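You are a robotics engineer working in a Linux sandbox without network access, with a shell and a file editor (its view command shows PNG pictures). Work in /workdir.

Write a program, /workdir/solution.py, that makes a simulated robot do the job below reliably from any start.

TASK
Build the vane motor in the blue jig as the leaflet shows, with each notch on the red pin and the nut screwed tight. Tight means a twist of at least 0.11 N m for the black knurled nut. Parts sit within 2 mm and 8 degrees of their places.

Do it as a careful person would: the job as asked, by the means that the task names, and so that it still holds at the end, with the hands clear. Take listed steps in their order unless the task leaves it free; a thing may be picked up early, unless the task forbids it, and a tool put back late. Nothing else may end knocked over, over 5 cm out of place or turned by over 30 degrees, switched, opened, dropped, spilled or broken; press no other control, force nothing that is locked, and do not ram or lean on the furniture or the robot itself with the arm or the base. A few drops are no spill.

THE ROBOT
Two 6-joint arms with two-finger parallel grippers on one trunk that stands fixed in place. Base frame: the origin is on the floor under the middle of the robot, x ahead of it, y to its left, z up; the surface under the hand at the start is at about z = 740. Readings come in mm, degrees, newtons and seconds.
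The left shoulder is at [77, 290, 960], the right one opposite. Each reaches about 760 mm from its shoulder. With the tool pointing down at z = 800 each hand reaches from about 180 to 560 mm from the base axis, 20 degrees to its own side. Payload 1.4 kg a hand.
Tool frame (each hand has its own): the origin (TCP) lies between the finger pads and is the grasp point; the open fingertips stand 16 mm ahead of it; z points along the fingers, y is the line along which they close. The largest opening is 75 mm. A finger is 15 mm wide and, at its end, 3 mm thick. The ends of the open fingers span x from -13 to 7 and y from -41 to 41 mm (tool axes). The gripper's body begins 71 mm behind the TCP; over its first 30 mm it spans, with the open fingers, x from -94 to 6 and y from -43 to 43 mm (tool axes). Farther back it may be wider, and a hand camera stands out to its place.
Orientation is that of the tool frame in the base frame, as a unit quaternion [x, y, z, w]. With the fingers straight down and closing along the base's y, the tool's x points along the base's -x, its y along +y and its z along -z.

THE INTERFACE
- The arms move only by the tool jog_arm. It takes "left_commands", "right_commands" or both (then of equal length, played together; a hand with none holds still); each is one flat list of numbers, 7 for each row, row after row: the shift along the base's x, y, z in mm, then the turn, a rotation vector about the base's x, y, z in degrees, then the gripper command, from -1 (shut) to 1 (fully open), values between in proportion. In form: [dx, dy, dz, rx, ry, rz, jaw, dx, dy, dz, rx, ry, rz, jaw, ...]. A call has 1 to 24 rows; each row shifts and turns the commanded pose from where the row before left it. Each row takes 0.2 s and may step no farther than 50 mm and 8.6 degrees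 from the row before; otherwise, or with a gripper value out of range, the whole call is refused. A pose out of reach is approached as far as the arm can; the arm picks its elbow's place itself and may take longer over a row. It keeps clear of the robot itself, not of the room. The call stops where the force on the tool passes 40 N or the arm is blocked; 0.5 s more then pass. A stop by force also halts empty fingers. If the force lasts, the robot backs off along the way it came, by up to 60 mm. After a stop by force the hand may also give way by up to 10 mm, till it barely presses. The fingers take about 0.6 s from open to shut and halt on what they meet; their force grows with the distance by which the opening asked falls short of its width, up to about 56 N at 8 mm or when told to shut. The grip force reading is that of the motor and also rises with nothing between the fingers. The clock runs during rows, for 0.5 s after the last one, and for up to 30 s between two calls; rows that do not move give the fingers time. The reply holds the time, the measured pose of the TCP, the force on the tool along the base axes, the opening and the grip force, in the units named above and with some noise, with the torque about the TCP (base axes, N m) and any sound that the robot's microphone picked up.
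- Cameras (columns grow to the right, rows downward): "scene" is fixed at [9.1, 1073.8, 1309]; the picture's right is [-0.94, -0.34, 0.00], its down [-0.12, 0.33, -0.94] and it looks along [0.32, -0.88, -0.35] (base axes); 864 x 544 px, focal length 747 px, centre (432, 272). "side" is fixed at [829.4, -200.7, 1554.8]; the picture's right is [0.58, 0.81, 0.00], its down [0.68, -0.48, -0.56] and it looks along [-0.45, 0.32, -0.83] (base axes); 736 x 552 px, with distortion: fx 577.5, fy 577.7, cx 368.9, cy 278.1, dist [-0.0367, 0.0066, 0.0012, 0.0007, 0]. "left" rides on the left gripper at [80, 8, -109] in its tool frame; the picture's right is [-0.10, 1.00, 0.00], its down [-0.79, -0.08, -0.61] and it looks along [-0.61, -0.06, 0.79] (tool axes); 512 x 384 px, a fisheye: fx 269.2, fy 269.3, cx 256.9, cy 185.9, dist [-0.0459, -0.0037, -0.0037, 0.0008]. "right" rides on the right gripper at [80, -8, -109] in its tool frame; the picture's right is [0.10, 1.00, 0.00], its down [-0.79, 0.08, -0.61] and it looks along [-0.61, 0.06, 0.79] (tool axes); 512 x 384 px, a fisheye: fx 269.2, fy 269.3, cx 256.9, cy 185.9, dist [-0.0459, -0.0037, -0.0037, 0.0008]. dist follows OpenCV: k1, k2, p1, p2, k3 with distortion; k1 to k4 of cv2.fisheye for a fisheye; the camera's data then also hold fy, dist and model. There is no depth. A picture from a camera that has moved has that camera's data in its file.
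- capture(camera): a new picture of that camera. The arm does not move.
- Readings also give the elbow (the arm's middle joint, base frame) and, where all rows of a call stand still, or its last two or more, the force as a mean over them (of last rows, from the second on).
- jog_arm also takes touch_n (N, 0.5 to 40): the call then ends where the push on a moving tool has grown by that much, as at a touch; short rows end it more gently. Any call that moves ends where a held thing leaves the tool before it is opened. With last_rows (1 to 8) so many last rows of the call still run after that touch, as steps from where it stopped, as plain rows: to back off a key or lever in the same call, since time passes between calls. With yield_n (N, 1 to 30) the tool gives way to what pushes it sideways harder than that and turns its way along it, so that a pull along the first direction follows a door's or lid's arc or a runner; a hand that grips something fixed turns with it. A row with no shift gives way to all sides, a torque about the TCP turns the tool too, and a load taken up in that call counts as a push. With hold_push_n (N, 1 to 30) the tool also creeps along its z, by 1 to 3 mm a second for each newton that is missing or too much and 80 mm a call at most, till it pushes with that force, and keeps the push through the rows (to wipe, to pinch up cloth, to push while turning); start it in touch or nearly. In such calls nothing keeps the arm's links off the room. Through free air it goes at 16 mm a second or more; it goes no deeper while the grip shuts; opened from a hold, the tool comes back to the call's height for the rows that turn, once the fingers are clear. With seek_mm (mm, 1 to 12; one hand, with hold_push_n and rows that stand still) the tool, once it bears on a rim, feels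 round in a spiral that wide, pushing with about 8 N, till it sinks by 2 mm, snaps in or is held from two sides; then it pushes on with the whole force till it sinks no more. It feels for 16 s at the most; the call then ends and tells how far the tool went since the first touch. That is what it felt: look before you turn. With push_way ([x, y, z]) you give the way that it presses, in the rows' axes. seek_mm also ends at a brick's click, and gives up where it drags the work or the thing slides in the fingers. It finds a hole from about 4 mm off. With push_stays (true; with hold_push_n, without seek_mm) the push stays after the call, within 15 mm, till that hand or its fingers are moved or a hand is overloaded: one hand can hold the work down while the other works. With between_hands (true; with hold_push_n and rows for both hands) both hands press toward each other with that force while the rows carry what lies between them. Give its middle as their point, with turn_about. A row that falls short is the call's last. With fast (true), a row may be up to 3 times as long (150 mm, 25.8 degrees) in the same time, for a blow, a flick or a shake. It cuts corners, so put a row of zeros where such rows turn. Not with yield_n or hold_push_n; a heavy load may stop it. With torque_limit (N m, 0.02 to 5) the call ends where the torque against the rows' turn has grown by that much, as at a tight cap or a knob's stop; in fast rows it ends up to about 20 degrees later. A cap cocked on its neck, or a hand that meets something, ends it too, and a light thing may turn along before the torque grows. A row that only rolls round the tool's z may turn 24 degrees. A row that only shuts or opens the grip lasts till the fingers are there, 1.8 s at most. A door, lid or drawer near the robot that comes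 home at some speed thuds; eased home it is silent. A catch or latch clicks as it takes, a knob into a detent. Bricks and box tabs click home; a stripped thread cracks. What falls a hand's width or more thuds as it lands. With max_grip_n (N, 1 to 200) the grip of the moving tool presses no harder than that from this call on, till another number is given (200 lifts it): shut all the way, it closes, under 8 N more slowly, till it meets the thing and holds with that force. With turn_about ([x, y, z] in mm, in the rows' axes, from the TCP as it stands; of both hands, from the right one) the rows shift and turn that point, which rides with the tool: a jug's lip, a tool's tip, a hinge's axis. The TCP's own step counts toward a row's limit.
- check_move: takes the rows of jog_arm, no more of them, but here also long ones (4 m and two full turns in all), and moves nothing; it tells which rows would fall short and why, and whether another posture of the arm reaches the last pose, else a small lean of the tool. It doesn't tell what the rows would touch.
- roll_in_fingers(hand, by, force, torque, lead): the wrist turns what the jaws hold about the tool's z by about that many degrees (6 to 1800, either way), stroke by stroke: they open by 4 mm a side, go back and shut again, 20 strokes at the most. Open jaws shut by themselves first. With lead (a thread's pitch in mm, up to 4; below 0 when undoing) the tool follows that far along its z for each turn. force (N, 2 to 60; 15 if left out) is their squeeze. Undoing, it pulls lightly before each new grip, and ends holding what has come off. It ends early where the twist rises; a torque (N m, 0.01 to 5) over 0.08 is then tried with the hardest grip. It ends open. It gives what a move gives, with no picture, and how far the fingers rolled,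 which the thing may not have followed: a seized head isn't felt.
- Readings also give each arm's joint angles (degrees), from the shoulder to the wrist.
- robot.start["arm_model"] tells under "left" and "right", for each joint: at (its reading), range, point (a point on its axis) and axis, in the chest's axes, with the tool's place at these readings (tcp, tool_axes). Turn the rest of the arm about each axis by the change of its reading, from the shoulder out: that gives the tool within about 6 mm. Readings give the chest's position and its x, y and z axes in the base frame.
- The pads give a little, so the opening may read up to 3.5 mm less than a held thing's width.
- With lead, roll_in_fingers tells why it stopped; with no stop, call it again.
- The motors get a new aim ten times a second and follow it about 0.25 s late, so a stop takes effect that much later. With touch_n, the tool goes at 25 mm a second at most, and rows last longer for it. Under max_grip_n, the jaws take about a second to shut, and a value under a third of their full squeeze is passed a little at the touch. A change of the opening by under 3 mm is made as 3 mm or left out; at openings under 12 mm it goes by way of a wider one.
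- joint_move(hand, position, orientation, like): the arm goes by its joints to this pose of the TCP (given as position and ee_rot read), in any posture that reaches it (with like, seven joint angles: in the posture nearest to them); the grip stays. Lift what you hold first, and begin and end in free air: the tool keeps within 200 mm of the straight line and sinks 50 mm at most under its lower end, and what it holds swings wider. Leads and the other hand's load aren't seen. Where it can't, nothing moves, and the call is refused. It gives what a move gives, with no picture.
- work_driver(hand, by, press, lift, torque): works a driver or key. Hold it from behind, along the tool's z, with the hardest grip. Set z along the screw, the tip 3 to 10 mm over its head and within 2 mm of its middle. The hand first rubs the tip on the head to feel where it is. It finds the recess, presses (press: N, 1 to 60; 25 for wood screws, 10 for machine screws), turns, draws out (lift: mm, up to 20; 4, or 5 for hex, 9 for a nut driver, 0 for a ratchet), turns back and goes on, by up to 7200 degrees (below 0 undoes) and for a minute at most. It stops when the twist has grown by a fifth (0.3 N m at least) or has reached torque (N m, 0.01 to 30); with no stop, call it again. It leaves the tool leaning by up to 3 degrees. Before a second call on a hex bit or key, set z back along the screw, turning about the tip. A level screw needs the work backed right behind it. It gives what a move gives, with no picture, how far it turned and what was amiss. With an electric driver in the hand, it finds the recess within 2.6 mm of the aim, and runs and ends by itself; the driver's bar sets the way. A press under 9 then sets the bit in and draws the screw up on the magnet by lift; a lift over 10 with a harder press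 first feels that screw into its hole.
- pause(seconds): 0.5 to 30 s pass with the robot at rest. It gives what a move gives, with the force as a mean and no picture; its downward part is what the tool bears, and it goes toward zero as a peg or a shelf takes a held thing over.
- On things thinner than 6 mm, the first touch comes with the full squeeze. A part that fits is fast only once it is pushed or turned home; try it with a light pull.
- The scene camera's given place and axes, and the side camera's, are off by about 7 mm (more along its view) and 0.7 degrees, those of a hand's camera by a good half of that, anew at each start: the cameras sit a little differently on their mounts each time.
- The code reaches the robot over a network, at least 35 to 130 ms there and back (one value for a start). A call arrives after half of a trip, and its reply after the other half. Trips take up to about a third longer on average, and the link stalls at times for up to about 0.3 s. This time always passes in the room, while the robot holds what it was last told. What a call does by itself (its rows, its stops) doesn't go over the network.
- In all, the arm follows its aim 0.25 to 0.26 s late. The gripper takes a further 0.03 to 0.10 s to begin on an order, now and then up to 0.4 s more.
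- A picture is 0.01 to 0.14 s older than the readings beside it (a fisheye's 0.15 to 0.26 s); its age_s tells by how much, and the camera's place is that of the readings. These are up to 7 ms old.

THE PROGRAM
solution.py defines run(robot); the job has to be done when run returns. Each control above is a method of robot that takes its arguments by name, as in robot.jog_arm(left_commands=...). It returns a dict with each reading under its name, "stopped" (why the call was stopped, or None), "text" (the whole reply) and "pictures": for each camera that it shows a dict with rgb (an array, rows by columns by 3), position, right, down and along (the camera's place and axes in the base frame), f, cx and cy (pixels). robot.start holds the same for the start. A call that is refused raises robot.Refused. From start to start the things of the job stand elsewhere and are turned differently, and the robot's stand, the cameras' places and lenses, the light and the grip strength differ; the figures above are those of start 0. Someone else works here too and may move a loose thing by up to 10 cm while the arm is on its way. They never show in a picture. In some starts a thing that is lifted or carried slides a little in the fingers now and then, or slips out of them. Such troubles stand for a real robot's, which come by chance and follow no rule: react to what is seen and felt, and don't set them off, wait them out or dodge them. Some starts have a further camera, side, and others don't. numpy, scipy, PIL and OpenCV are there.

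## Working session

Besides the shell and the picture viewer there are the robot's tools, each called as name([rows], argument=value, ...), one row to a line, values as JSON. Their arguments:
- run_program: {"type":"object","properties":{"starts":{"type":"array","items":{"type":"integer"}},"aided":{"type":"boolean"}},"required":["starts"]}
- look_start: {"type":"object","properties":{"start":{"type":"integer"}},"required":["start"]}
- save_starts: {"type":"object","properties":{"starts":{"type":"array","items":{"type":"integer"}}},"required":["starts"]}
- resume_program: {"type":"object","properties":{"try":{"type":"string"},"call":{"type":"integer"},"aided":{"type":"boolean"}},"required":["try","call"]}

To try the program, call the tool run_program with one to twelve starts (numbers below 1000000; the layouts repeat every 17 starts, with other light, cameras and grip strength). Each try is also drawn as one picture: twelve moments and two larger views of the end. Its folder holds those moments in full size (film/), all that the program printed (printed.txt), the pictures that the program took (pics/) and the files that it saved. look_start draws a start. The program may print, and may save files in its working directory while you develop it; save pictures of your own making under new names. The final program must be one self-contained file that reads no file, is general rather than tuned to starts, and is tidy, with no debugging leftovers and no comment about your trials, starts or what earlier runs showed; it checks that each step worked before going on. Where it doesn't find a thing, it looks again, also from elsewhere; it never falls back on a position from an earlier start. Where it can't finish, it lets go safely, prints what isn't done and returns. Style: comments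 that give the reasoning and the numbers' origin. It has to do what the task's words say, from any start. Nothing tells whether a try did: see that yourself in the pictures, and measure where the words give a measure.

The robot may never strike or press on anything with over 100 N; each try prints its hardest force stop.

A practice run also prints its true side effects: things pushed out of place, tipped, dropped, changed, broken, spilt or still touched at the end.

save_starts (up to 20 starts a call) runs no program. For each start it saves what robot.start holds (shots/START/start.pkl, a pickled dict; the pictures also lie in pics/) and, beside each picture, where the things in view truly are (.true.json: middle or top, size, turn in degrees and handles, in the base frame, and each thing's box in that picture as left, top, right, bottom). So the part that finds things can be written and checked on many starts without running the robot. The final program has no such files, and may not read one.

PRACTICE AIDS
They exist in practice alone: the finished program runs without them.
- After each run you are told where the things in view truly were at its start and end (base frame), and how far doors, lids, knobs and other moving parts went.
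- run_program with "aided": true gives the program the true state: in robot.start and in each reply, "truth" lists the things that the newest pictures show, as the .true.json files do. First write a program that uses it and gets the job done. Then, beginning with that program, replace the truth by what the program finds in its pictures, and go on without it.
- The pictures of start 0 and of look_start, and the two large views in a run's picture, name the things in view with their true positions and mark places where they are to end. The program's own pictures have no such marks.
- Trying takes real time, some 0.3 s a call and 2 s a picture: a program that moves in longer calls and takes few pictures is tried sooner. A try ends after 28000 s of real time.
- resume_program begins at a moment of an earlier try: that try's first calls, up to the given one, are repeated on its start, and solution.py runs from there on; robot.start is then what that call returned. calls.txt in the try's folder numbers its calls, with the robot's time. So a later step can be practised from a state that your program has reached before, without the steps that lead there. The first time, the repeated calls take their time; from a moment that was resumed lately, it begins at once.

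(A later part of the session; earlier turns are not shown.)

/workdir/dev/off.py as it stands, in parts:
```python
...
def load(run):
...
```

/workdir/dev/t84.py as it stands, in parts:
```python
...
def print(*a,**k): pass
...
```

run_program(starts=[357,358,359,360,361,362,363,364,365,366,367,368], aided=true)

```text
start 357: the program ran to its end; ended at 1046 s after 539 calls; force stops 1, the hardest at 40 N; side effects: none; picture: runs/068_start357/film.png
truly, at the start (base frame, mm): ball bearing middle [503.0, -141.0, 744.0], turned -51.0 degrees; bronze end plate middle [451.0, 224.0, 745.0], turned -91.0 degrees; ball bearing middle [331.0, -7.0, 744.0], turned 112.0 degrees; bronze end plate middle [552.0, 177.0, 745.0], turned -141.0 degrees; dark motor cylinder middle [399.0, 75.0, 752.0], turned 69.0 degrees; slotted rotor middle [322.0, 137.0, 778.0], turned -178.0 degrees; fibre vane middle [543.0, -56.0, 755.0], turned -102.0 degrees; fibre vane middle [510.0, -49.0, 755.0], turned -102.0 degrees; fibre vane middle [477.0, -42.0, 755.0], turned -102.0 degrees; fibre vane middle [443.0, -35.0, 755.0], turned -102.0 degrees; black knurled nut middle [581.0, -177.0, 748.0], turned 7.0 degrees; blue tray middle [420.0, 572.0, 771.0], turned -90.0 degrees; nylon parts holder middle [522.0, -52.0, 756.0], turned 78.0 degrees; fine P400 sanding disc middle [590.0, 373.0, 761.0], turned 115.0 degrees; wooden bar holder middle [603.0, 572.0, 768.0], turned -90.0 degrees; yellow-taped bundle middle [185.0, -480.0, 758.0], turned -179.0 degrees
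truly, at the end (base frame, mm): ball bearing middle [500.0, 100.0, 807.0], turned 39.0 degrees; bronze end plate middle [500.0, 100.0, 769.0], turned -90.0 degrees; ball bearing middle [500.0, 100.0, 765.0], turned -157.0 degrees; bronze end plate middle [500.0, 100.0, 803.0], turned -89.0 degrees; dark motor cylinder middle [499.0, 101.0, 786.0], turned -94.0 degrees; slotted rotor middle [500.0, 100.0, 786.0], turned -94.0 degrees; fibre vane middle [499.0, 85.0, 785.0], turned -94.0 degrees; fibre vane middle [485.0, 102.0, 785.0], turned 176.0 degrees; fibre vane middle [501.0, 115.0, 785.0], turned -94.0 degrees; fibre vane middle [515.0, 99.0, 785.0], turned -4.0 degrees; black knurled nut middle [500.0, 100.0, 819.0], turned 93.0 degrees; yellow-taped bundle middle [185.0, -480.0, 758.0], turned -179.0 degrees; red-taped bundle middle [115.0, -480.0, 758.0], turned -180.0 degrees; blue-taped bundle middle [45.0, -480.0, 758.0], turned 179.0 degrees; blue tray middle [420.0, 572.0, 771.0], turned -90.0 degrees; fine P400 sanding disc middle [590.0, 373.0, 761.0], turned 115.0 degrees
calls 539 cpu 171

start 358: the program ran to its end; ended at 1085 s after 539 calls; force stops 0; side effects: none; picture: runs/068_start358/film.png
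truly, at the start (base frame, mm): ball bearing middle [321.0, -99.0, 744.0], turned -117.0 degrees; bronze end plate middle [358.0, 225.0, 745.0], turned -86.0 degrees; ball bearing middle [454.0, -171.0, 744.0], turned 55.0 degrees; bronze end plate middle [586.0, 158.0, 745.0], turned -17.0 degrees; dark motor cylinder middle [395.0, 93.0, 752.0], turned -53.0 degrees; slotted rotor middle [578.0, -128.0, 778.0], turned 1.0 degrees; fibre vane middle [525.0, -30.0, 755.0], turned -91.0 degrees; fibre vane middle [491.0, -29.0, 755.0], turned -91.0 degrees; fibre vane middle [457.0, -28.0, 755.0], turned -91.0 degrees; fibre vane middle [423.0, -27.0, 755.0], turned -91.0 degrees; black knurled nut middle [495.0, 192.0, 748.0], turned 79.0 degrees; nylon parts holder middle [503.0, -29.0, 756.0], turned 89.0 degrees; fine P400 sanding disc middle [590.0, 373.0, 761.0], turned 115.0 degrees; yellow-taped bundle middle [185.0, -480.0, 758.0], turned -179.0 degrees
truly, at the end (base frame, mm): ball bearing middle [500.0, 100.0, 765.0], turned 89.0 degrees; bronze end plate middle [500.0, 100.0, 769.0], turned -91.0 degrees; ball bearing middle [500.0, 100.0, 807.0], turned 146.0 degrees; bronze end plate middle [500.0, 100.0, 803.0], turned -89.0 degrees; dark motor cylinder middle [500.0, 100.0, 786.0], turned -90.0 degrees; slotted rotor middle [500.0, 100.0, 786.0], turned -4.0 degrees; fibre vane middle [499.0, 85.0, 785.0], turned 85.0 degrees; fibre vane middle [484.0, 102.0, 785.0], turned 176.0 degrees; fibre vane middle [515.0, 99.0, 785.0], turned -4.0 degrees; fibre vane middle [501.0, 115.0, 785.0], turned 86.0 degrees; black knurled nut middle [500.0, 100.0, 819.0], turned -152.0 degrees; yellow-taped bundle middle [185.0, -480.0, 758.0], turned -179.0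 degrees; red-taped bundle middle [115.0, -480.0, 758.0], turned -180.0 degrees; blue-taped bundle middle [45.0, -480.0, 758.0], turned 179.0 degrees; blue tray middle [420.0, 572.0, 771.0], turned -90.0 degrees; fine P400 sanding disc middle [590.0, 373.0, 761.0], turned 115.0 degrees
calls 539 cpu 213

start 359: the program ran to its end; ended at 1227 s after 652 calls; force stops 0; side effects: none; picture: runs/068_start359/film.png
truly, at the start (base frame, mm): ball bearing middle [606.0, -93.0, 744.0], turned 19.0 degrees; bronze end plate middle [458.0, 66.0, 745.0], turned -85.0 degrees; ball bearing middle [370.0, -82.0, 744.0], turned -81.0 degrees; bronze end plate middle [595.0, 93.0, 745.0], turned -5.0 degrees; dark motor cylinder middle [571.0, 9.0, 752.0], turned 49.0 degrees; slotted rotor middle [380.0, 1.0, 778.0], turned 178.0 degrees; fibre vane middle [495.0, -202.0, 755.0], turned -109.0 degrees; fibre vane middle [463.0, -190.0, 755.0], turned -109.0 degrees; fibre vane middle [431.0, -179.0, 755.0], turned -109.0 degrees; fibre vane middle [399.0, -168.0, 755.0], turned -109.0 degrees; black knurled nut middle [487.0, -297.0, 748.0], turned 28.0 degrees; blue tray middle [420.0, 422.0, 771.0], turned -90.0 degrees; nylon parts holder middle [475.0, -194.0, 756.0], turned 71.0 degrees; wooden bar holder middle [603.0, 422.0, 768.0], turned -90.0 degrees; fine P400 sanding disc middle [590.0, 223.0, 761.0], turned 115.0 degrees; yellow-taped bundle middle [185.0, -630.0, 758.0], turned -179.0 degrees
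truly, at the end (base frame, mm): ball bearing middle [500.0, -50.0, 807.0], turned 115.0 degrees; bronze end plate middle [500.0, -50.0, 769.0], turned -90.0 degrees; ball bearing middle [500.0, -50.0, 765.0], turned 10.0 degrees; bronze end plate middle [500.0, -50.0, 803.0], turned -92.0 degrees; dark motor cylinder middle [499.0, -50.0, 786.0], turned -90.0 degrees; slotted rotor middle [500.0, -50.0, 786.0], turned 176.0 degrees; fibre vane middle [485.0, -49.0, 785.0], turned 176.0 degrees; fibre vane middle [499.0, -65.0, 785.0], turned 86.0 degrees; fibre vane middle [515.0, -51.0, 785.0], turned 175.0 degrees; fibre vane middle [501.0, -35.0, 785.0], turned -94.0 degrees; black knurled nut middle [500.0, -50.0, 819.0], turned -142.0 degrees; blue tray middle [420.0, 422.0, 771.0], turned -90.0 degrees; nylon parts holder middle [474.0, -194.0, 756.0], turned 71.0 degrees; yellow-taped bundle middle [185.0, -630.0, 758.0], turned -179.0 degrees; red-taped bundle middle [115.0, -630.0, 758.0], turned -180.0 degrees; fine P400 sanding disc middle [590.0, 223.0, 761.0], turned 115.0 degrees
calls 652 cpu 175

start 360: the program ran to its end; ended at 957 s after 481 calls; force stops 0; side effects: none; picture: runs/068_start360/film.png
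truly, at the start (base frame, mm): ball bearing middle [430.0, -280.0, 744.0], turned 125.0 degrees; bronze end plate middle [443.0, 111.0, 745.0], turned -68.0 degrees; ball bearing middle [545.0, 40.0, 744.0], turned -153.0 degrees; bronze end plate middle [527.0, 127.0, 745.0], turned -89.0 degrees; dark motor cylinder middle [376.0, -5.0, 752.0], turned -25.0 degrees; slotted rotor middle [296.0, -176.0, 778.0], turned -91.0 degrees; fibre vane middle [454.0, -170.0, 755.0], turned -88.0 degrees; fibre vane middle [420.0, -171.0, 755.0], turned -88.0 degrees; fibre vane middle [386.0, -172.0, 755.0], turned -88.0 degrees; fibre vane middle [352.0, -174.0, 755.0], turned -88.0 degrees; black knurled nut middle [272.0, -35.0, 748.0], turned 94.0 degrees; yellow-taped bundle middle [135.0, -580.0, 758.0], turned -179.0 degrees; red-taped bundle middle [65.0, -580.0, 758.0], turned -180.0 degrees; blue-taped bundle middle [-5.0, -580.0, 758.0], turned 179.0 degrees; nylon parts holder middle [432.0, -171.0, 756.0], turned 92.0 degrees; fine P400 sanding disc middle [540.0, 273.0, 761.0], turned 115.0 degrees
truly, at the end (base frame, mm): ball bearing middle [450.0, 0.0, 765.0], turned -144.0 degrees; bronze end plate middle [450.0, 0.0, 769.0], turned -90.0 degrees; ball bearing middle [450.0, 0.0, 807.0], turned -69.0 degrees; bronze end plate middle [450.0, 0.0, 803.0], turned -89.0 degrees; dark motor cylinder middle [450.0, 0.0, 786.0], turned -89.0 degrees; slotted rotor middle [450.0, 0.0, 786.0], turned -4.0 degrees; fibre vane middle [449.0, -15.0, 785.0], turned -93.0 degrees; fibre vane middle [465.0, -1.0, 785.0], turned 176.0 degrees; fibre vane middle [435.0, 1.0, 785.0], turned 177.0 degrees; fibre vane middle [451.0, 15.0, 785.0], turned -94.0 degrees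; black knurled nut middle [450.0, 0.0, 819.0], turned -178.0 degrees; blue tray middle [370.0, 472.0, 771.0], turned -90.0 degrees; nylon parts holder middle [432.0, -171.0, 756.0], turned 92.0 degrees; yellow-taped bundle middle [135.0, -580.0, 758.0], turned -179.0 degrees; fine P400 sanding disc middle [540.0, 273.0, 761.0], turned 115.0 degrees; red-taped bundle middle [65.0, -580.0, 758.0], turned -180.0 degrees
calls 481 cpu 150

start 361: the program ran to its end; ended at 942 s after 499 calls; force stops 0; side effects: none; picture: runs/068_start361/film.png
truly, at the start (base frame, mm): ball bearing middle [433.0, 141.0, 744.0], turned -159.0 degrees; bronze end plate middle [339.0, 217.0, 745.0], turned -75.0 degrees; ball bearing middle [319.0, -101.0, 744.0], turned 79.0 degrees; bronze end plate middle [438.0, 221.0, 745.0], turned -95.0 degrees; dark motor cylinder middle [193.0, 15.0, 752.0], turned -112.0 degrees; slotted rotor middle [246.0, 108.0, 778.0], turned -23.0 degrees; fibre vane middle [369.0, -33.0, 755.0], turned -97.0 degrees; fibre vane middle [335.0, -29.0, 755.0], turned -97.0 degrees; fibre vane middle [301.0, -24.0, 755.0], turned -97.0 degrees; fibre vane middle [267.0, -20.0, 755.0], turned -97.0 degrees; black knurled nut middle [256.0, -117.0, 748.0], turned -57.0 degrees; nylon parts holder middle [347.0, -30.0, 756.0], turned 83.0 degrees; fine P400 sanding disc middle [440.0, 373.0, 761.0], turned 115.0 degrees; leaflet middle [597.0, 3.0, 873.0], turned -91.0 degrees; medium P240 sanding disc middle [585.0, 369.0, 761.0], turned 95.0 degrees
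truly, at the end (base frame, mm): ball bearing middle [350.0, 100.0, 765.0], turned -14.0 degrees; bronze end plate middle [350.0, 100.0, 769.0], turned -91.0 degrees; ball bearing middle [350.0, 100.0, 807.0], turned 173.0 degrees; bronze end plate middle [350.0, 100.0, 803.0], turned -93.0 degrees; dark motor cylinder middle [350.0, 100.0, 786.0], turned -91.0 degrees; slotted rotor middle [350.0, 100.0, 786.0], turned -4.0 degrees; fibre vane middle [365.0, 99.0, 785.0], turned -3.0 degrees; fibre vane middle [349.0, 85.0, 785.0], turned -94.0 degrees; fibre vane middle [335.0, 101.0, 785.0], turned -3.0 degrees; fibre vane middle [351.0, 115.0, 785.0], turned -94.0 degrees; black knurled nut middle [350.0, 100.0, 819.0], turned 31.0 degrees; fine P400 sanding disc middle [440.0, 373.0, 761.0], turned 115.0 degrees; blue tray middle [270.0, 572.0, 771.0], turned -90.0 degrees; yellow-taped bundle middle [35.0, -480.0, 758.0], turned -179.0 degrees; wooden bar holder middle [453.0, 572.0, 768.0], turned -90.0 degrees; medium P240 sanding disc middle [585.0, 369.0, 761.0], turned 95.0 degrees
calls 499 cpu 175

start 362: the program ran to its end; ended at 830 s after 418 calls; force stops 0; side effects: none; picture: runs/068_start362/film.png
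truly, at the start (base frame, mm): ball bearing middle [287.0, -116.0, 744.0], turned -13.0 degrees; bronze end plate middle [238.0, 113.0, 745.0], turned -105.0 degrees; ball bearing middle [279.0, -53.0, 744.0], turned 36.0 degrees; bronze end plate middle [324.0, 98.0, 745.0], turned 91.0 degrees; dark motor cylinder middle [466.0, 198.0, 752.0], turned 36.0 degrees; slotted rotor middle [460.0, -118.0, 778.0], turned -125.0 degrees; fibre vane middle [454.0, -11.0, 755.0], turned -76.0 degrees; fibre vane middle [421.0, -20.0, 755.0], turned -76.0 degrees; fibre vane middle [389.0, -28.0, 755.0], turned -76.0 degrees; fibre vane middle [356.0, -36.0, 755.0], turned -76.0 degrees; black knurled nut middle [421.0, -213.0, 748.0], turned -34.0 degrees; nylon parts holder middle [433.0, -17.0, 756.0], turned 104.0 degrees; fine P400 sanding disc middle [490.0, 373.0, 761.0], turned 115.0 degrees; leaflet middle [651.0, -18.0, 873.0], turned -89.0 degrees
truly, at the end (base frame, mm): ball bearing middle [400.0, 100.0, 807.0], turned 75.0 degrees; bronze end plate middle [400.0, 100.0, 769.0], turned -90.0 degrees; ball bearing middle [400.0, 100.0, 765.0], turned 127.0 degrees; bronze end plate middle [400.0, 100.0, 803.0], turned -90.0 degrees; dark motor cylinder middle [400.0, 100.0, 786.0], turned -90.0 degrees; slotted rotor middle [400.0, 100.0, 786.0], turned -94.0 degrees; fibre vane middle [385.0, 102.0, 785.0], turned -4.0 degrees; fibre vane middle [415.0, 99.0, 785.0], turned -4.0 degrees; fibre vane middle [399.0, 86.0, 785.0], turned -94.0 degrees; fibre vane middle [401.0, 115.0, 785.0], turned 86.0 degrees; black knurled nut middle [400.0, 100.0, 819.0], turned 53.0 degrees; yellow-taped bundle middle [85.0, -480.0, 758.0], turned -179.0 degrees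; fine P400 sanding disc middle [490.0, 373.0, 761.0], turned 115.0 degrees; blue tray middle [320.0, 572.0, 771.0], turned -90.0 degrees; wooden bar holder middle [503.0, 572.0, 768.0], turned -90.0 degrees; medium P240 sanding disc middle [635.0, 369.0, 761.0], turned 95.0 degrees
calls 418 cpu 143

start 363: the program ran to its end; ended at 1192 s after 568 calls; force stops 0; side effects: none; picture: runs/068_start363/film.png
truly, at the start (base frame, mm): ball bearing middle [396.0, -180.0, 744.0], turned -59.0 degrees; bronze end plate middle [478.0, 164.0, 745.0], turned -105.0 degrees; ball bearing middle [591.0, 12.0, 744.0], turned -156.0 degrees; bronze end plate middle [591.0, 98.0, 745.0], turned 57.0 degrees; dark motor cylinder middle [308.0, 115.0, 752.0], turned 87.0 degrees; slotted rotor middle [486.0, -214.0, 778.0], turned -144.0 degrees; fibre vane middle [458.0, -73.0, 755.0], turned -96.0 degrees; fibre vane middle [424.0, -69.0, 755.0], turned -96.0 degrees; fibre vane middle [390.0, -65.0, 755.0], turned -96.0 degrees; fibre vane middle [357.0, -61.0, 755.0], turned -96.0 degrees; black knurled nut middle [421.0, 96.0, 748.0], turned 16.0 degrees; nylon parts holder middle [436.0, -70.0, 756.0], turned 84.0 degrees; fine P400 sanding disc middle [590.0, 323.0, 761.0], turned 115.0 degrees
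truly, at the end (base frame, mm): ball bearing middle [500.0, 50.0, 765.0], turned -118.0 degrees; bronze end plate middle [500.0, 50.0, 769.0], turned -90.0 degrees; ball bearing middle [500.0, 50.0, 807.0], turned -65.0 degrees; bronze end plate middle [500.0, 50.0, 803.0], turned -90.0 degrees; dark motor cylinder middle [501.0, 50.0, 786.0], turned -90.0 degrees; slotted rotor middle [500.0, 50.0, 786.0], turned -94.0 degrees; fibre vane middle [485.0, 52.0, 785.0], turned 176.0 degrees; fibre vane middle [515.0, 49.0, 785.0], turned -4.0 degrees; fibre vane middle [499.0, 36.0, 785.0], turned -94.0 degrees; fibre vane middle [501.0, 65.0, 785.0], turned 85.0 degrees; black knurled nut middle [500.0, 50.0, 819.0], turned 151.0 degrees; yellow-taped bundle middle [185.0, -530.0, 758.0], turned -179.0 degrees; red-taped bundle middle [115.0, -530.0, 758.0], turned -180.0 degrees; blue tray middle [420.0, 522.0, 771.0], turned -90.0 degrees; blue-taped bundle middle [45.0, -530.0, 758.0], turned 179.0 degrees; fine P400 sanding disc middle [590.0, 323.0, 761.0], turned 115.0 degrees
calls 568 cpu 269

start 364: the program ran to its end; ended at 847 s after 439 calls; force stops 0; side effects: none; picture: runs/068_start364/film.png
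truly, at the start (base frame, mm): ball bearing middle [543.0, 148.0, 744.0], turned -94.0 degrees; bronze end plate middle [439.0, 205.0, 745.0], turned -78.0 degrees; ball bearing middle [372.0, 25.0, 744.0], turned -138.0 degrees; bronze end plate middle [540.0, 63.0, 745.0], turned 125.0 degrees; dark motor cylinder middle [273.0, 35.0, 752.0], turned -19.0 degrees; slotted rotor middle [362.0, 47.0, 778.0], turned 123.0 degrees; fibre vane middle [477.0, -74.0, 755.0], turned -102.0 degrees; fibre vane middle [444.0, -67.0, 755.0], turned -102.0 degrees; fibre vane middle [411.0, -60.0, 755.0], turned -102.0 degrees; fibre vane middle [377.0, -53.0, 755.0], turned -102.0 degrees; black knurled nut middle [387.0, -198.0, 748.0], turned 153.0 degrees; blue tray middle [370.0, 572.0, 771.0], turned -90.0 degrees; nylon parts holder middle [456.0, -70.0, 756.0], turned 78.0 degrees; fine P400 sanding disc middle [540.0, 373.0, 761.0], turned 115.0 degrees; wooden bar holder middle [553.0, 572.0, 768.0], turned -90.0 degrees; leaflet middle [700.0, 37.0, 873.0], turned -90.0 degrees
truly, at the end (base frame, mm): ball bearing middle [450.0, 100.0, 765.0], turned -99.0 degrees; bronze end plate middle [450.0, 100.0, 769.0], turned -90.0 degrees; ball bearing middle [450.0, 100.0, 807.0], turned -51.0 degrees; bronze end plate middle [450.0, 100.0, 803.0], turned -89.0 degrees; dark motor cylinder middle [450.0, 101.0, 786.0], turned -91.0 degrees; slotted rotor middle [450.0, 100.0, 786.0], turned 176.0 degrees; fibre vane middle [449.0, 85.0, 785.0], turned -94.0 degrees; fibre vane middle [435.0, 101.0, 785.0], turned 176.0 degrees; fibre vane middle [465.0, 99.0, 785.0], turned -4.0 degrees; fibre vane middle [451.0, 115.0, 785.0], turned 86.0 degrees; black knurled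 nut middle [450.0, 100.0, 819.0], turned -121.0 degrees; yellow-taped bundle middle [135.0, -480.0, 758.0], turned -179.0 degrees; red-taped bundle middle [65.0, -480.0, 758.0], turned -180.0 degrees; blue tray middle [370.0, 572.0, 771.0], turned -90.0 degrees; fine P400 sanding disc middle [540.0, 373.0, 761.0], turned 115.0 degrees; blue-taped bundle middle [-5.0, -480.0, 758.0], turned 179.0 degrees
calls 439 cpu 152

start 365: the program ran to its end; ended at 784 s after 382 calls; force stops 0; side effects: none; picture: runs/068_start365/film.png
truly, at the start (base frame, mm): ball bearing middle [529.0, -197.0, 744.0], turned 69.0 degrees; bronze end plate middle [341.0, 217.0, 745.0], turned -70.0 degrees; ball bearing middle [411.0, 204.0, 744.0], turned -179.0 degrees; bronze end plate middle [493.0, 234.0, 745.0], turned 22.0 degrees; dark motor cylinder middle [537.0, 84.0, 752.0], turned 71.0 degrees; slotted rotor middle [319.0, 99.0, 778.0], turned 39.0 degrees; fibre vane middle [502.0, -41.0, 755.0], turned -106.0 degrees; fibre vane middle [469.0, -32.0, 755.0], turned -106.0 degrees; fibre vane middle [436.0, -23.0, 755.0], turned -106.0 degrees; fibre vane middle [403.0, -14.0, 755.0], turned -106.0 degrees; black knurled nut middle [306.0, -112.0, 748.0], turned 176.0 degrees; blue tray middle [370.0, 572.0, 771.0], turned -90.0 degrees; nylon parts holder middle [480.0, -35.0, 756.0], turned 74.0 degrees; fine P400 sanding disc middle [540.0, 373.0, 761.0], turned 115.0 degrees; wooden bar holder middle [553.0, 572.0, 768.0], turned -90.0 degrees
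truly, at the end (base frame, mm): ball bearing middle [450.0, 100.0, 807.0], turned 159.0 degrees; bronze end plate middle [450.0, 100.0, 769.0], turned -90.0 degrees; ball bearing middle [450.0, 100.0, 765.0], turned -87.0 degrees; bronze end plate middle [450.0, 100.0, 803.0], turned -91.0 degrees; dark motor cylinder middle [450.0, 100.0, 786.0], turned -90.0 degrees; slotted rotor middle [450.0, 100.0, 786.0], turned 86.0 degrees; fibre vane middle [435.0, 101.0, 785.0], turned 177.0 degrees; fibre vane middle [465.0, 99.0, 785.0], turned 177.0 degrees; fibre vane middle [449.0, 85.0, 785.0], turned 87.0 degrees; fibre vane middle [451.0, 115.0, 785.0], turned 86.0 degrees; black knurled nut middle [450.0, 100.0, 819.0], turned -97.0 degrees; yellow-taped bundle middle [135.0, -480.0, 758.0], turned -179.0 degrees; red-taped bundle middle [65.0, -480.0, 758.0], turned -180.0 degrees; blue tray middle [370.0, 572.0, 771.0], turned -90.0 degrees; fine P400 sanding disc middle [540.0, 373.0, 761.0], turned 115.0 degrees; wooden bar holder middle [553.0, 572.0, 768.0], turned -90.0 degrees
calls 382 cpu 133

start 366: the program ran to its end; ended at 890 s after 417 calls; force stops 0; side effects: none; picture: runs/068_start366/film.png
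truly, at the start (base frame, mm): ball bearing middle [298.0, -234.0, 744.0], turned 157.0 degrees; bronze end plate middle [258.0, 215.0, 745.0], turned -97.0 degrees; ball bearing middle [207.0, -13.0, 744.0], turned 155.0 degrees; bronze end plate middle [436.0, 67.0, 745.0], turned 48.0 degrees; dark motor cylinder middle [233.0, 128.0, 752.0], turned 156.0 degrees; slotted rotor middle [228.0, -102.0, 778.0], turned -169.0 degrees; fibre vane middle [392.0, -29.0, 755.0], turned -91.0 degrees; fibre vane middle [358.0, -29.0, 755.0], turned -91.0 degrees; fibre vane middle [324.0, -28.0, 755.0], turned -91.0 degrees; fibre vane middle [290.0, -27.0, 755.0], turned -91.0 degrees; black knurled nut middle [233.0, 52.0, 748.0], turned 56.0 degrees; nylon parts holder middle [370.0, -29.0, 756.0], turned 89.0 degrees; fine P400 sanding disc middle [440.0, 373.0, 761.0], turned 115.0 degrees; leaflet middle [599.0, 42.0, 873.0], turned -89.0 degrees; medium P240 sanding disc middle [585.0, 369.0, 761.0], turned 95.0 degrees
truly, at the end (base frame, mm): ball bearing middle [350.0, 100.0, 765.0], turned -112.0 degrees; bronze end plate middle [350.0, 100.0, 769.0], turned -90.0 degrees; ball bearing middle [350.0, 100.0, 807.0], turned -115.0 degrees; bronze end plate middle [350.0, 100.0, 803.0], turned -91.0 degrees; dark motor cylinder middle [350.0, 100.0, 786.0], turned -91.0 degrees; slotted rotor middle [350.0, 100.0, 786.0], turned -94.0 degrees; fibre vane middle [349.0, 85.0, 785.0], turned -93.0 degrees; fibre vane middle [365.0, 99.0, 785.0], turned -4.0 degrees; fibre vane middle [335.0, 101.0, 785.0], turned 176.0 degrees; fibre vane middle [351.0, 115.0, 785.0], turned -94.0 degrees; black knurled nut middle [350.0, 100.0, 819.0], turned 148.0 degrees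; fine P400 sanding disc middle [440.0, 373.0, 761.0], turned 115.0 degrees; blue tray middle [270.0, 572.0, 771.0], turned -90.0 degrees; yellow-taped bundle middle [35.0, -480.0, 758.0], turned -179.0 degrees; wooden bar holder middle [453.0, 572.0, 768.0], turned -90.0 degrees; medium P240 sanding disc middle [585.0, 369.0, 761.0], turned 95.0 degrees
calls 417 cpu 146

start 367: the program ran to its end; ended at 1316 s after 763 calls; force stops 0; side effects: none; picture: runs/068_start367/film.png
truly, at the start (base frame, mm): ball bearing middle [366.0, -233.0, 744.0], turned 49.0 degrees; bronze end plate middle [357.0, 114.0, 745.0], turned -83.0 degrees; ball bearing middle [585.0, -80.0, 744.0], turned -138.0 degrees; bronze end plate middle [562.0, 148.0, 745.0], turned 40.0 degrees; dark motor cylinder middle [421.0, -5.0, 752.0], turned -96.0 degrees; slotted rotor middle [561.0, -187.0, 778.0], turned -176.0 degrees; fibre vane middle [442.0, -122.0, 755.0], turned -81.0 degrees; fibre vane middle [408.0, -127.0, 755.0], turned -81.0 degrees; fibre vane middle [375.0, -133.0, 755.0], turned -81.0 degrees; fibre vane middle [341.0, -138.0, 755.0], turned -81.0 degrees; black knurled nut middle [312.0, -35.0, 748.0], turned -88.0 degrees; blue tray middle [420.0, 472.0, 771.0], turned -90.0 degrees; nylon parts holder middle [420.0, -125.0, 756.0], turned 99.0 degrees; wooden bar holder middle [603.0, 472.0, 768.0], turned -90.0 degrees; fine P400 sanding disc middle [590.0, 273.0, 761.0], turned 115.0 degrees; yellow-taped bundle middle [185.0, -580.0, 758.0], turned -179.0 degrees
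truly, at the end (base frame, mm): ball bearing middle [500.0, 0.0, 765.0], turned -169.0 degrees; bronze end plate middle [500.0, 0.0, 769.0], turned -90.0 degrees; ball bearing middle [500.0, 0.0, 807.0], turned -162.0 degrees; bronze end plate middle [500.0, 0.0, 803.0], turned -90.0 degrees; dark motor cylinder middle [500.0, 0.0, 786.0], turned -89.0 degrees; slotted rotor middle [500.0, 0.0, 786.0], turned -94.0 degrees; fibre vane middle [499.0, -15.0, 785.0], turned 87.0 degrees; fibre vane middle [517.0, -1.0, 785.0], turned -4.0 degrees; fibre vane middle [484.0, 1.0, 785.0], turned -4.0 degrees; fibre vane middle [501.0, 15.0, 785.0], turned -94.0 degrees; black knurled nut middle [500.0, 0.0, 819.0], turned 26.0 degrees; blue tray middle [420.0, 472.0, 771.0], turned -90.0 degrees; yellow-taped bundle middle [185.0, -580.0, 758.0], turned -179.0 degrees; red-taped bundle middle [115.0, -580.0, 758.0], turned -180.0 degrees; nylon parts holder middle [421.0, -126.0, 756.0], turned 99.0 degrees; blue-taped bundle middle [45.0, -580.0, 758.0], turned 179.0 degrees
calls 763 cpu 203

start 368: the program ran to its end; ended at 936 s after 473 calls; force stops 0; side effects: none; picture: runs/068_start368/film.png
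truly, at the start (base frame, mm): ball bearing middle [539.0, 68.0, 744.0], turned -131.0 degrees; bronze end plate middle [403.0, 97.0, 745.0], turned -92.0 degrees; ball bearing middle [510.0, -241.0, 744.0], turned 85.0 degrees; bronze end plate middle [496.0, 135.0, 745.0], turned 96.0 degrees; dark motor cylinder middle [311.0, -25.0, 752.0], turned -40.0 degrees; slotted rotor middle [351.0, -216.0, 778.0], turned 86.0 degrees; fibre vane middle [411.0, -136.0, 755.0], turned -92.0 degrees; fibre vane middle [377.0, -134.0, 755.0], turned -92.0 degrees; fibre vane middle [343.0, -133.0, 755.0], turned -92.0 degrees; fibre vane middle [309.0, -131.0, 755.0], turned -92.0 degrees; black knurled nut middle [297.0, 62.0, 748.0], turned -173.0 degrees; nylon parts holder middle [389.0, -135.0, 756.0], turned 88.0 degrees; blue tray middle [370.0, 472.0, 771.0], turned -90.0 degrees; wooden bar holder middle [553.0, 472.0, 768.0], turned -90.0 degrees; fine P400 sanding disc middle [540.0, 273.0, 761.0], turned 115.0 degrees; leaflet middle [701.0, -42.0, 873.0], turned -89.0 degrees
truly, at the end (base frame, mm): ball bearing middle [450.0, 0.0, 807.0], turned -4.0 degrees; bronze end plate middle [450.0, 0.0, 769.0], turned -90.0 degrees; ball bearing middle [450.0, 0.0, 765.0], turned 174.0 degrees; bronze end plate middle [450.0, 0.0, 803.0], turned -90.0 degrees; dark motor cylinder middle [450.0, 0.0, 786.0], turned -91.0 degrees; slotted rotor middle [450.0, 0.0, 786.0], turned 86.0 degrees; fibre vane middle [451.0, 14.0, 785.0], turned -94.0 degrees; fibre vane middle [465.0, -1.0, 785.0], turned 176.0 degrees; fibre vane middle [449.0, -15.0, 785.0], turned 86.0 degrees; fibre vane middle [435.0, 1.0, 785.0], turned -4.0 degrees; black knurled nut middle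 [450.0, 0.0, 819.0], turned -89.0 degrees; blue tray middle [370.0, 472.0, 771.0], turned -90.0 degrees; nylon parts holder middle [385.0, -134.0, 756.0], turned 88.0 degrees; yellow-taped bundle middle [135.0, -580.0, 758.0], turned -179.0 degrees; fine P400 sanding disc middle [540.0, 273.0, 761.0], turned 115.0 degrees; red-taped bundle middle [65.0, -580.0, 758.0], turned -180.0 degrees
calls 473 cpu 154
```

```bash
cd /workdir; python3 dev/t110.py 068; grep -h "Trying" runs/068_start*/trace.txt | sort | uniq -c; python3 dev/t103.py 068 | cut -c1-200; awk '/^== vane/{p=1} /^== upper/{p=0} p' runs/068_start367/trace.txt | grep "==\|true\|placed\|Trying" | cut -c1-220
```

```text
48 A>0.5: 16 A>1: 7 B>0.5: 20 B>1: 8 r (array([12., 13., 14., 15., 16., 17.]), array([ 1,  4, 31,  9,  1,  2]))
[[  1.1   0.4  14.   14.   14.  357.  146. ]
 [  0.2   0.8  15.   15.   15.  357.  226. ]
 [  0.5   1.1  13.   13.   12.  357.  257. ]
 [  0.5   1.1  15.1  15.1  15.1 357.  290. ]
 [  3.1   0.2  14.   14.   14.1 358.  175. ]
 [  0.4   0.2  16.   16.   17.  358.  241. ]
 [  1.    0.8  15.   15.   15.  359.  230. ]
 [  0.5   1.2  14.   14.1  14.  359.  270. ]
 [  1.4   0.6  14.   14.   14.  360.  248. ]
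 [  0.2   1.   14.   14.   14.  361.  317. ]
 [  0.4   1.   14.   14.   14.  362.  174. ]
 [  1.4   1.8  14.   14.   14.  364.  236. ]
 [  0.4   0.9  14.   14.   14.  365.  146. ]
 [  0.7   1.1  14.   14.   14.  365.  172. ]
 [  1.2   0.6  13.   13.   13.  366.  149. ]
 [  0.2   1.3  14.   14.   14.  366.  233. ]
 [  0.3   0.7  14.   14.   14.  367.  206. ]
 [  0.2   0.1  14.   14.   16.  367.  229. ]
 [  1.    2.1  14.   14.   14.  367.  426. ]
 [  0.4   0.2  17.   17.   17.  367.  474. ]
 [  1.3   0.1  14.   14.   14.  368.  171. ]
 [  0.5   0.7  14.   14.   14.  368.  202. ]
 [  0.2   1.5  14.   14.   14.  368.  228. ]]
      1 Trying again, because the bearing sits askew in the fingers.
      1 Trying again, because the fingers do not get round the vane.
      1 Trying again, because the left arm fell short: stopped in row 5 (left hand): the force on the tool passed its limit at 40 N (the readings are from after the stop); the commanded pose is now the measured one.
      1 Trying again, because the left arm fell short: stopped in row 7 (left hand): the held thing left the tool; the commanded pose is now the measured one.
      1 Trying again, because the lower plate is not where it was.
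      1 Trying again, because the lower plate sits askew in the fingers.
      1 Trying again, because the nut is not where it was.
      2 Trying again, because the rotor is not where it was.
      1 Trying again, because the rotor is turned otherwise than it seemed from above.
      1 Trying again, because the upper plate is not where it was.
      1 Trying again, because the vane does not go in.
      1 Trying again, because the vane has come out of its slot.
068_start357 0: 14 14 15 | 90: 14 15 15 | 180: 14 15 15 | 270: 14 15 15
068_start358 0: 14 15 15 | 90: 14 15 15 | 180: 16 16 16 | 270: 14 14 15
068_start359 0: 14 14 15 | 90: 14 14 15 | 180: 14 14 15 | 270: 14 14 15
068_start360 0: 14 14 15 | 90: 14 15 15 | 180: 14 15 15 | 270: 15 15 15
068_start361 0: 14 14 15 | 90: 14 15 15 | 180: 14 14 15 | 270: 14 14 15
068_start362 0: 15 15 15 | 90: 14 14 15 | 180: 15 15 15 | 270: 14 14 14
068_start363 0: 14 15 15 | 90: 14 15 15 | 180: 14 14 15 | 270: 14 14 14
068_start364 0: 14 14 15 | 90: 14 14 15 | 180: 14 15 15 | 270: 14 14 15
068_start365 0: 14 14 15 | 90: 15 15 15 | 180: 14 15 15 | 270: 14 15 15
068_start366 0: 14 15 15 | 90: 14 14 15 | 180: 14 14 15 | 270: 14 15 15
068_start367 0: 18 18 17 | 90: 14 15 15 | 180: 16 16 16 | 270: 14 14 15
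068_start368 0: 14 15 15 | 90: 14 15 14 | 180: 14 15 15 | 270: 14 14 15
[(14, 41), (15, 4), (16, 2), (18, 1)]
[(14, 22), (15, 23), (16, 2), (18, 1)]
[(14, 3), (15, 42), (16, 2), (17, 1)]
== vane call 187 right (-8, 3)  cost 1.9 at [ 444. -115.] to [506. -13. 774.] yaws [99, -89]
  true [ 1.6 -0.   7.6 -0.1 -0.1 -0.4] 10 r 16.3 [([500.0, 0.0, 786.0], 0), ([500.0, -16.0, 794.0], 0)]
  true [-0.5 -0.4  6.8 -0.1  0.7 -0.2] 10 r 14.2 [([500.0, 0.0, 786.0], 0), ([500.0, -14.0, 793.0], 1)]
  placed 9 80 [0. 0. 0. 0. 0. 0.] [([500.0, -14.0, 785.0], 91.0, 0)]
== vane call 211 left (24, -5)  cost 4.3 at [ 380. -130.] to [491.   0. 774.] yaws [-81, 0]
  true [ 0.8 -0.5 12.3 -0.1 -0.4  0.2] 16 r 15.5 [([500.0, 0.0, 786.0], 0), ([484.0, 1.0, 798.0], 0)]
  true [-1.  -0.2 13.  -0.1 -0.  -0.1] 16 r 13.7 [([500.0, 0.0, 786.0], 0), ([486.0, 1.0, 799.0], 0)]
  placed 15 84 [0. 0. 0. 0. 0. 0.] [([500.0, -14.0, 785.0], 90.0, 0), ([484.0, 0.0, 785.0], -1.0, 0)]
== vane call 234 left (24, -3)  cost 5.4 at [ 415. -128.] to [506.  16. 774.] yaws [-81, -92]
Trying again, because the vane does not go in.
== vane call 360 left (24, -3)  cost 4.9 at [ 351. -138.] to [505.  15. 774.] yaws [-81, -89]
  true [ 1.5  0.5 15.8  0.4  0.  -0. ] 17 r 16.2 [([500.0, 0.0, 786.0], 0), ([500.0, 14.0, 801.0], 2)]
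  true [ 1.4  0.5 15.8  0.6  0.5  0.1] 17 r 16.1 [([500.0, 0.0, 786.0], 0), ([500.0, 14.0, 801.0], 2)]
  true [ 1.4  0.6 15.9  0.8  1.   0.2] 17 r 16.1 [([500.0, 0.0, 786.0], 0), ([500.0, 14.0, 801.0], 2)]
  true [ 1.5  0.4 16.4  1.   1.2  0.2] 17 r 16.2 [([500.0, 0.0, 786.0], 0), ([500.0, 14.0, 802.0], 2)]
  true [ 1.6  0.3 17.1  1.3  1.5  0.1] 17 r 16.3 [([500.0, 0.0, 786.0], 0), ([500.0, 14.0, 802.0], 2)]
  placed 15 67 [0. 0. 0. 0. 0. 0.] [([500.0, -14.0, 785.0], 89.0, 0), ([484.0, 0.0, 785.0], 0.0, 0), ([500.0, 14.0, 785.0], -90.0, 0)]
== vane call 433 left (24, 6)  cost 5.7 at [354.   2.] to [520.   1. 774.] yaws [0, 0]
  true [ 0.2  0.2 15.   0.4 -0.3 -0.3] 17 r 14.5 [([500.0, 0.0, 786.0], 0), ([516.0, 1.0, 801.0], 0)]
  true [-0.2  0.8 13.8  0.6 -0.2  0.1] 17 r 14.9 [([500.0, 0.0, 786.0], 0), ([516.0, 0.0, 800.0], 0)]
  true [-0.7  0.6 12.5  0.8 -0.2  1. ] 17 r 15.4 [([500.0, 0.0, 786.0], 0), ([517.0, 0.0, 799.0], 0)]
  true [-0.9  0.5 12.   0.7 -0.3 -0.4] 17 r 15.6 [([500.0, 0.0, 786.0], 0), ([517.0, 0.0, 798.0], 0)]
  true [-1.3  0.7 11.3  1.  -0.3  0.2] 17 r 16.0 [([500.0, 0.0, 786.0], 0), ([518.0, 0.0, 798.0], 1)]
  placed 0 0 [0. 0. 0. 0. 0. 0.] [([500.0, -14.0, 785.0], 89.0, 0), ([518.0, 0.0, 785.0], 0.0, 0), ([484.0, 0.0, 785.0], 0.0, 0), ([500.0, 15.0, 785.0], -90.0, 0)]
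  placed 15 14 [0. 0. 0. 0. 0. 0.] [([500.0, -14.0, 785.0], 89.0, 0), ([518.0, 0.0, 785.0], 0.0, 0), ([484.0, 0.0, 785.0], 0.0, 0), ([500.0, 15.0, 785.0], -90.0, 0)]
```

```bash
cd /workdir && awk '/^== vane call 433/{p=1} /^== upper/{p=0} p' runs/068_start367/trace.txt | cut -c1-170 | grep -v "held\|jig " | head -50; python3 - <<'E'
import pickle,numpy as np
s,log,notes=pickle.load(open('/workdir/runs/068_start367/log.pkl','rb'))
for i in range(455,478):
    n,k,r=log[i]
    if 'left_position' in r: print(i,n,len(k.get('left_commands',[]))//7,r['left_position'],r['left_joint angles'],r['left_ft_force'])
E
```

```text
== vane call 433 left (24, 6)  cost 5.7 at [354.   2.] to [520.   1. 774.] yaws [0, 0]
   check holder 262 0.98 [-1.8  0.3 -1.8 -0.4  0.  -0.5] z 741.1 notch 0.0
   check nut 98 0.75 [ 2.8 -6.7 -0.9  0.1  0.1 -0. ] z 741.7 notch 0.73
   check vane 53 0.91 [  2.4   1.4   0.1   0.    0.2 174.4] z 740.1 notch 0.0
   check vane 36 0.78 [ 0.8  0.  -0.2 -0.   0.   0.1] z 740.0 notch 0.0
   felt 32 0.7 [-2.2 -1.   0.8 -0.  -0.   0. ] level 740.8 [-3.9, 5.2, 9.6]
   at [-4.4  5.2 -3.7] [ 0.4  0.5 -0. ]
   at [-4.   4.8 -2.1] [ 0.5  0.4 -0. ]
   at [-2.6  3.2  0.2] [ 0.2  0.2 -0. ]
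   at [-0.9  2.4 -0.9] [-0.5 -0.   0. ]
   gripped 2.6 53.4
   rotor 177 0.82 [-0.   0.2 -0.1 -0.  -0.  -0.1]
   rotor 159 0.87 [-0.  -0.  -0.   0.  -0.  -0.5]
  over 23.3 [ 1.8 -4.2 24.2 -0.7 -0.7  1. ] [0. 0.] askew 
   rotor 157 0.9 [ 0.   0.1 -0.   0.  -0.   0.4]
  over 23.3 [ 1.  -2.  23.7 -0.2 -0.5 -0.5] [0. 0.]  
  peck [ 0.6  0.4 20.6  0.5 -0.5 -0.2] [0.7, -0.4, 1.4]
  lower [ 1.5  1.6 14.4  0.3 -0.2 -0.3] [1.3, -0.9, 2.0]
   rotor 143 0.89 [ 0.1  0.4 -0.1 -0.  -0.   0.8]
   rotor 145 0.88 [ 0.1  0.1 -0.1  0.  -0.  -0. ]
  true [ 0.2  0.2 15.   0.4 -0.3 -0.3] 17 r 14.5 [([500.0, 0.0, 786.0], 0), ([516.0, 1.0, 801.0], 0)]
   rotor 143 0.89 [-0.  -0.1 -0.1  0.  -0.  -0.1]
  true [-0.2  0.8 13.8  0.6 -0.2  0.1] 17 r 14.9 [([500.0, 0.0, 786.0], 0), ([516.0, 0.0, 800.0], 0)]
   rotor 154 0.88 [ 0.1 -0.2 -0.1  0.  -0.  -1.1]
  true [-0.7  0.6 12.5  0.8 -0.2  1. ] 17 r 15.4 [([500.0, 0.0, 786.0], 0), ([517.0, 0.0, 799.0], 0)]
   rotor 142 0.92 [ 0.  -0.1 -0.1  0.1 -0.   0.2]
  true [-0.9  0.5 12.   0.7 -0.3 -0.4] 17 r 15.6 [([500.0, 0.0, 786.0], 0), ([517.0, 0.0, 798.0], 0)]
   rotor 147 0.91 [-0.1  0.  -0.1  0.1 -0.   0. ]
  true [-1.3  0.7 11.3  1.  -0.3  0.2] 17 r 16.0 [([500.0, 0.0, 786.0], 0), ([518.0, 0.0, 798.0], 1)]
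   rotor 175 0.78 [-0.1 -0.  -0.1  0.  -0.   0.1]
  placed 0 0 [0. 0. 0. 0. 0. 0.] [([500.0, -14.0, 785.0], 89.0, 0), ([518.0, 0.0, 785.0], 0.0, 0), ([484.0, 0.0, 785.0], 0.0, 0), ([500.0, 15.0, 785.0], -90.0, 0)]
   rotor 97 0.85 [-0.  -0.9  0.3  0.  -0.  -1.5]
  placed 15 14 [0. 0. 0. 0. 0. 0.] [([500.0, -14.0, 785.0], 89.0, 0), ([518.0, 0.0, 785.0], 0.0, 0), ([484.0, 0.0, 785.0], 0.0, 0), ([500.0, 15.0, 785.0], -90.0, 0)]
456 jog_arm 5 [514.4, 2.4, 840.3] [34.3, 59.8, 0.0, 46.7, 54.8, 101.6, 33.2] [-0.9, 0.0, -2.9]
457 jog_arm 5 [513.9, 5.4, 828.7] [34.1, 59.5, 0.0, 49.7, 52.1, 101.6, 33.1] [4.1, -2.9, 0.7]
459 pause 0 [513.9, 5.4, 828.7] [34.0, 59.5, 0.0, 49.8, 52.1, 101.6, 33.1] [3.7, -3.2, -0.2]
461 jog_arm 8 [514.3, 3.3, 825.6] [34.1, 59.6, 0.0, 50.3, 51.2, 101.2, 33.6] [0.7, -0.4, 1.4]
462 jog_arm 4 [513.1, 2.1, 819.4] [34.3, 59.7, 0.0, 51.7, 49.6, 101.6, 33.6] [1.3, -0.9, 2.0]
464 jog_arm 4 [513.0, 1.7, 819.9] [34.4, 59.7, 0.0, 51.5, 49.8, 101.8, 34.2] [-2.0, 1.8, -1.5]
466 jog_arm 7 [513.8, 2.1, 818.4] [34.2, 59.7, 0.0, 51.8, 49.4, 101.7, 34.5] [-4.1, 2.1, 0.6]
468 jog_arm 7 [514.7, 2.7, 817.2] [34.1, 59.7, 0.0, 52.1, 48.9, 101.6, 34.4] [-0.6, 1.0, 1.0]
470 jog_arm 7 [514.7, 2.8, 816.6] [34.0, 59.7, 0.0, 52.2, 48.6, 101.0, 33.1] [-0.2, -1.2, 0.5]
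472 jog_arm 7 [515.2, 2.9, 816.2] [33.9, 59.7, 0.0, 52.4, 48.4, 101.0, 33.6] [1.3, -1.7, 1.6]
474 jog_arm 4 [515.1, 2.7, 815.9] [34.0, 59.7, 0.0, 52.5, 48.3, 101.0, 33.5] [1.5, -0.8, 1.3]
475 jog_arm 4 [515.2, 2.9, 815.8] [34.0, 59.7, 0.0, 52.5, 48.3, 101.0, 33.5] [0.8, -0.5, 0.5]
476 jog_arm 6 [515.4, 3.4, 835.9] [33.9, 59.2, 0.0, 48.9, 52.7, 101.0, 33.5] [-1.4, -0.2, -1.0]
477 jog_arm 4 [515.0, 3.9, 835.4] [33.9, 59.2, 0.0, 48.9, 52.8, 101.0, 33.5] [-1.1, -0.3, -0.4]
```

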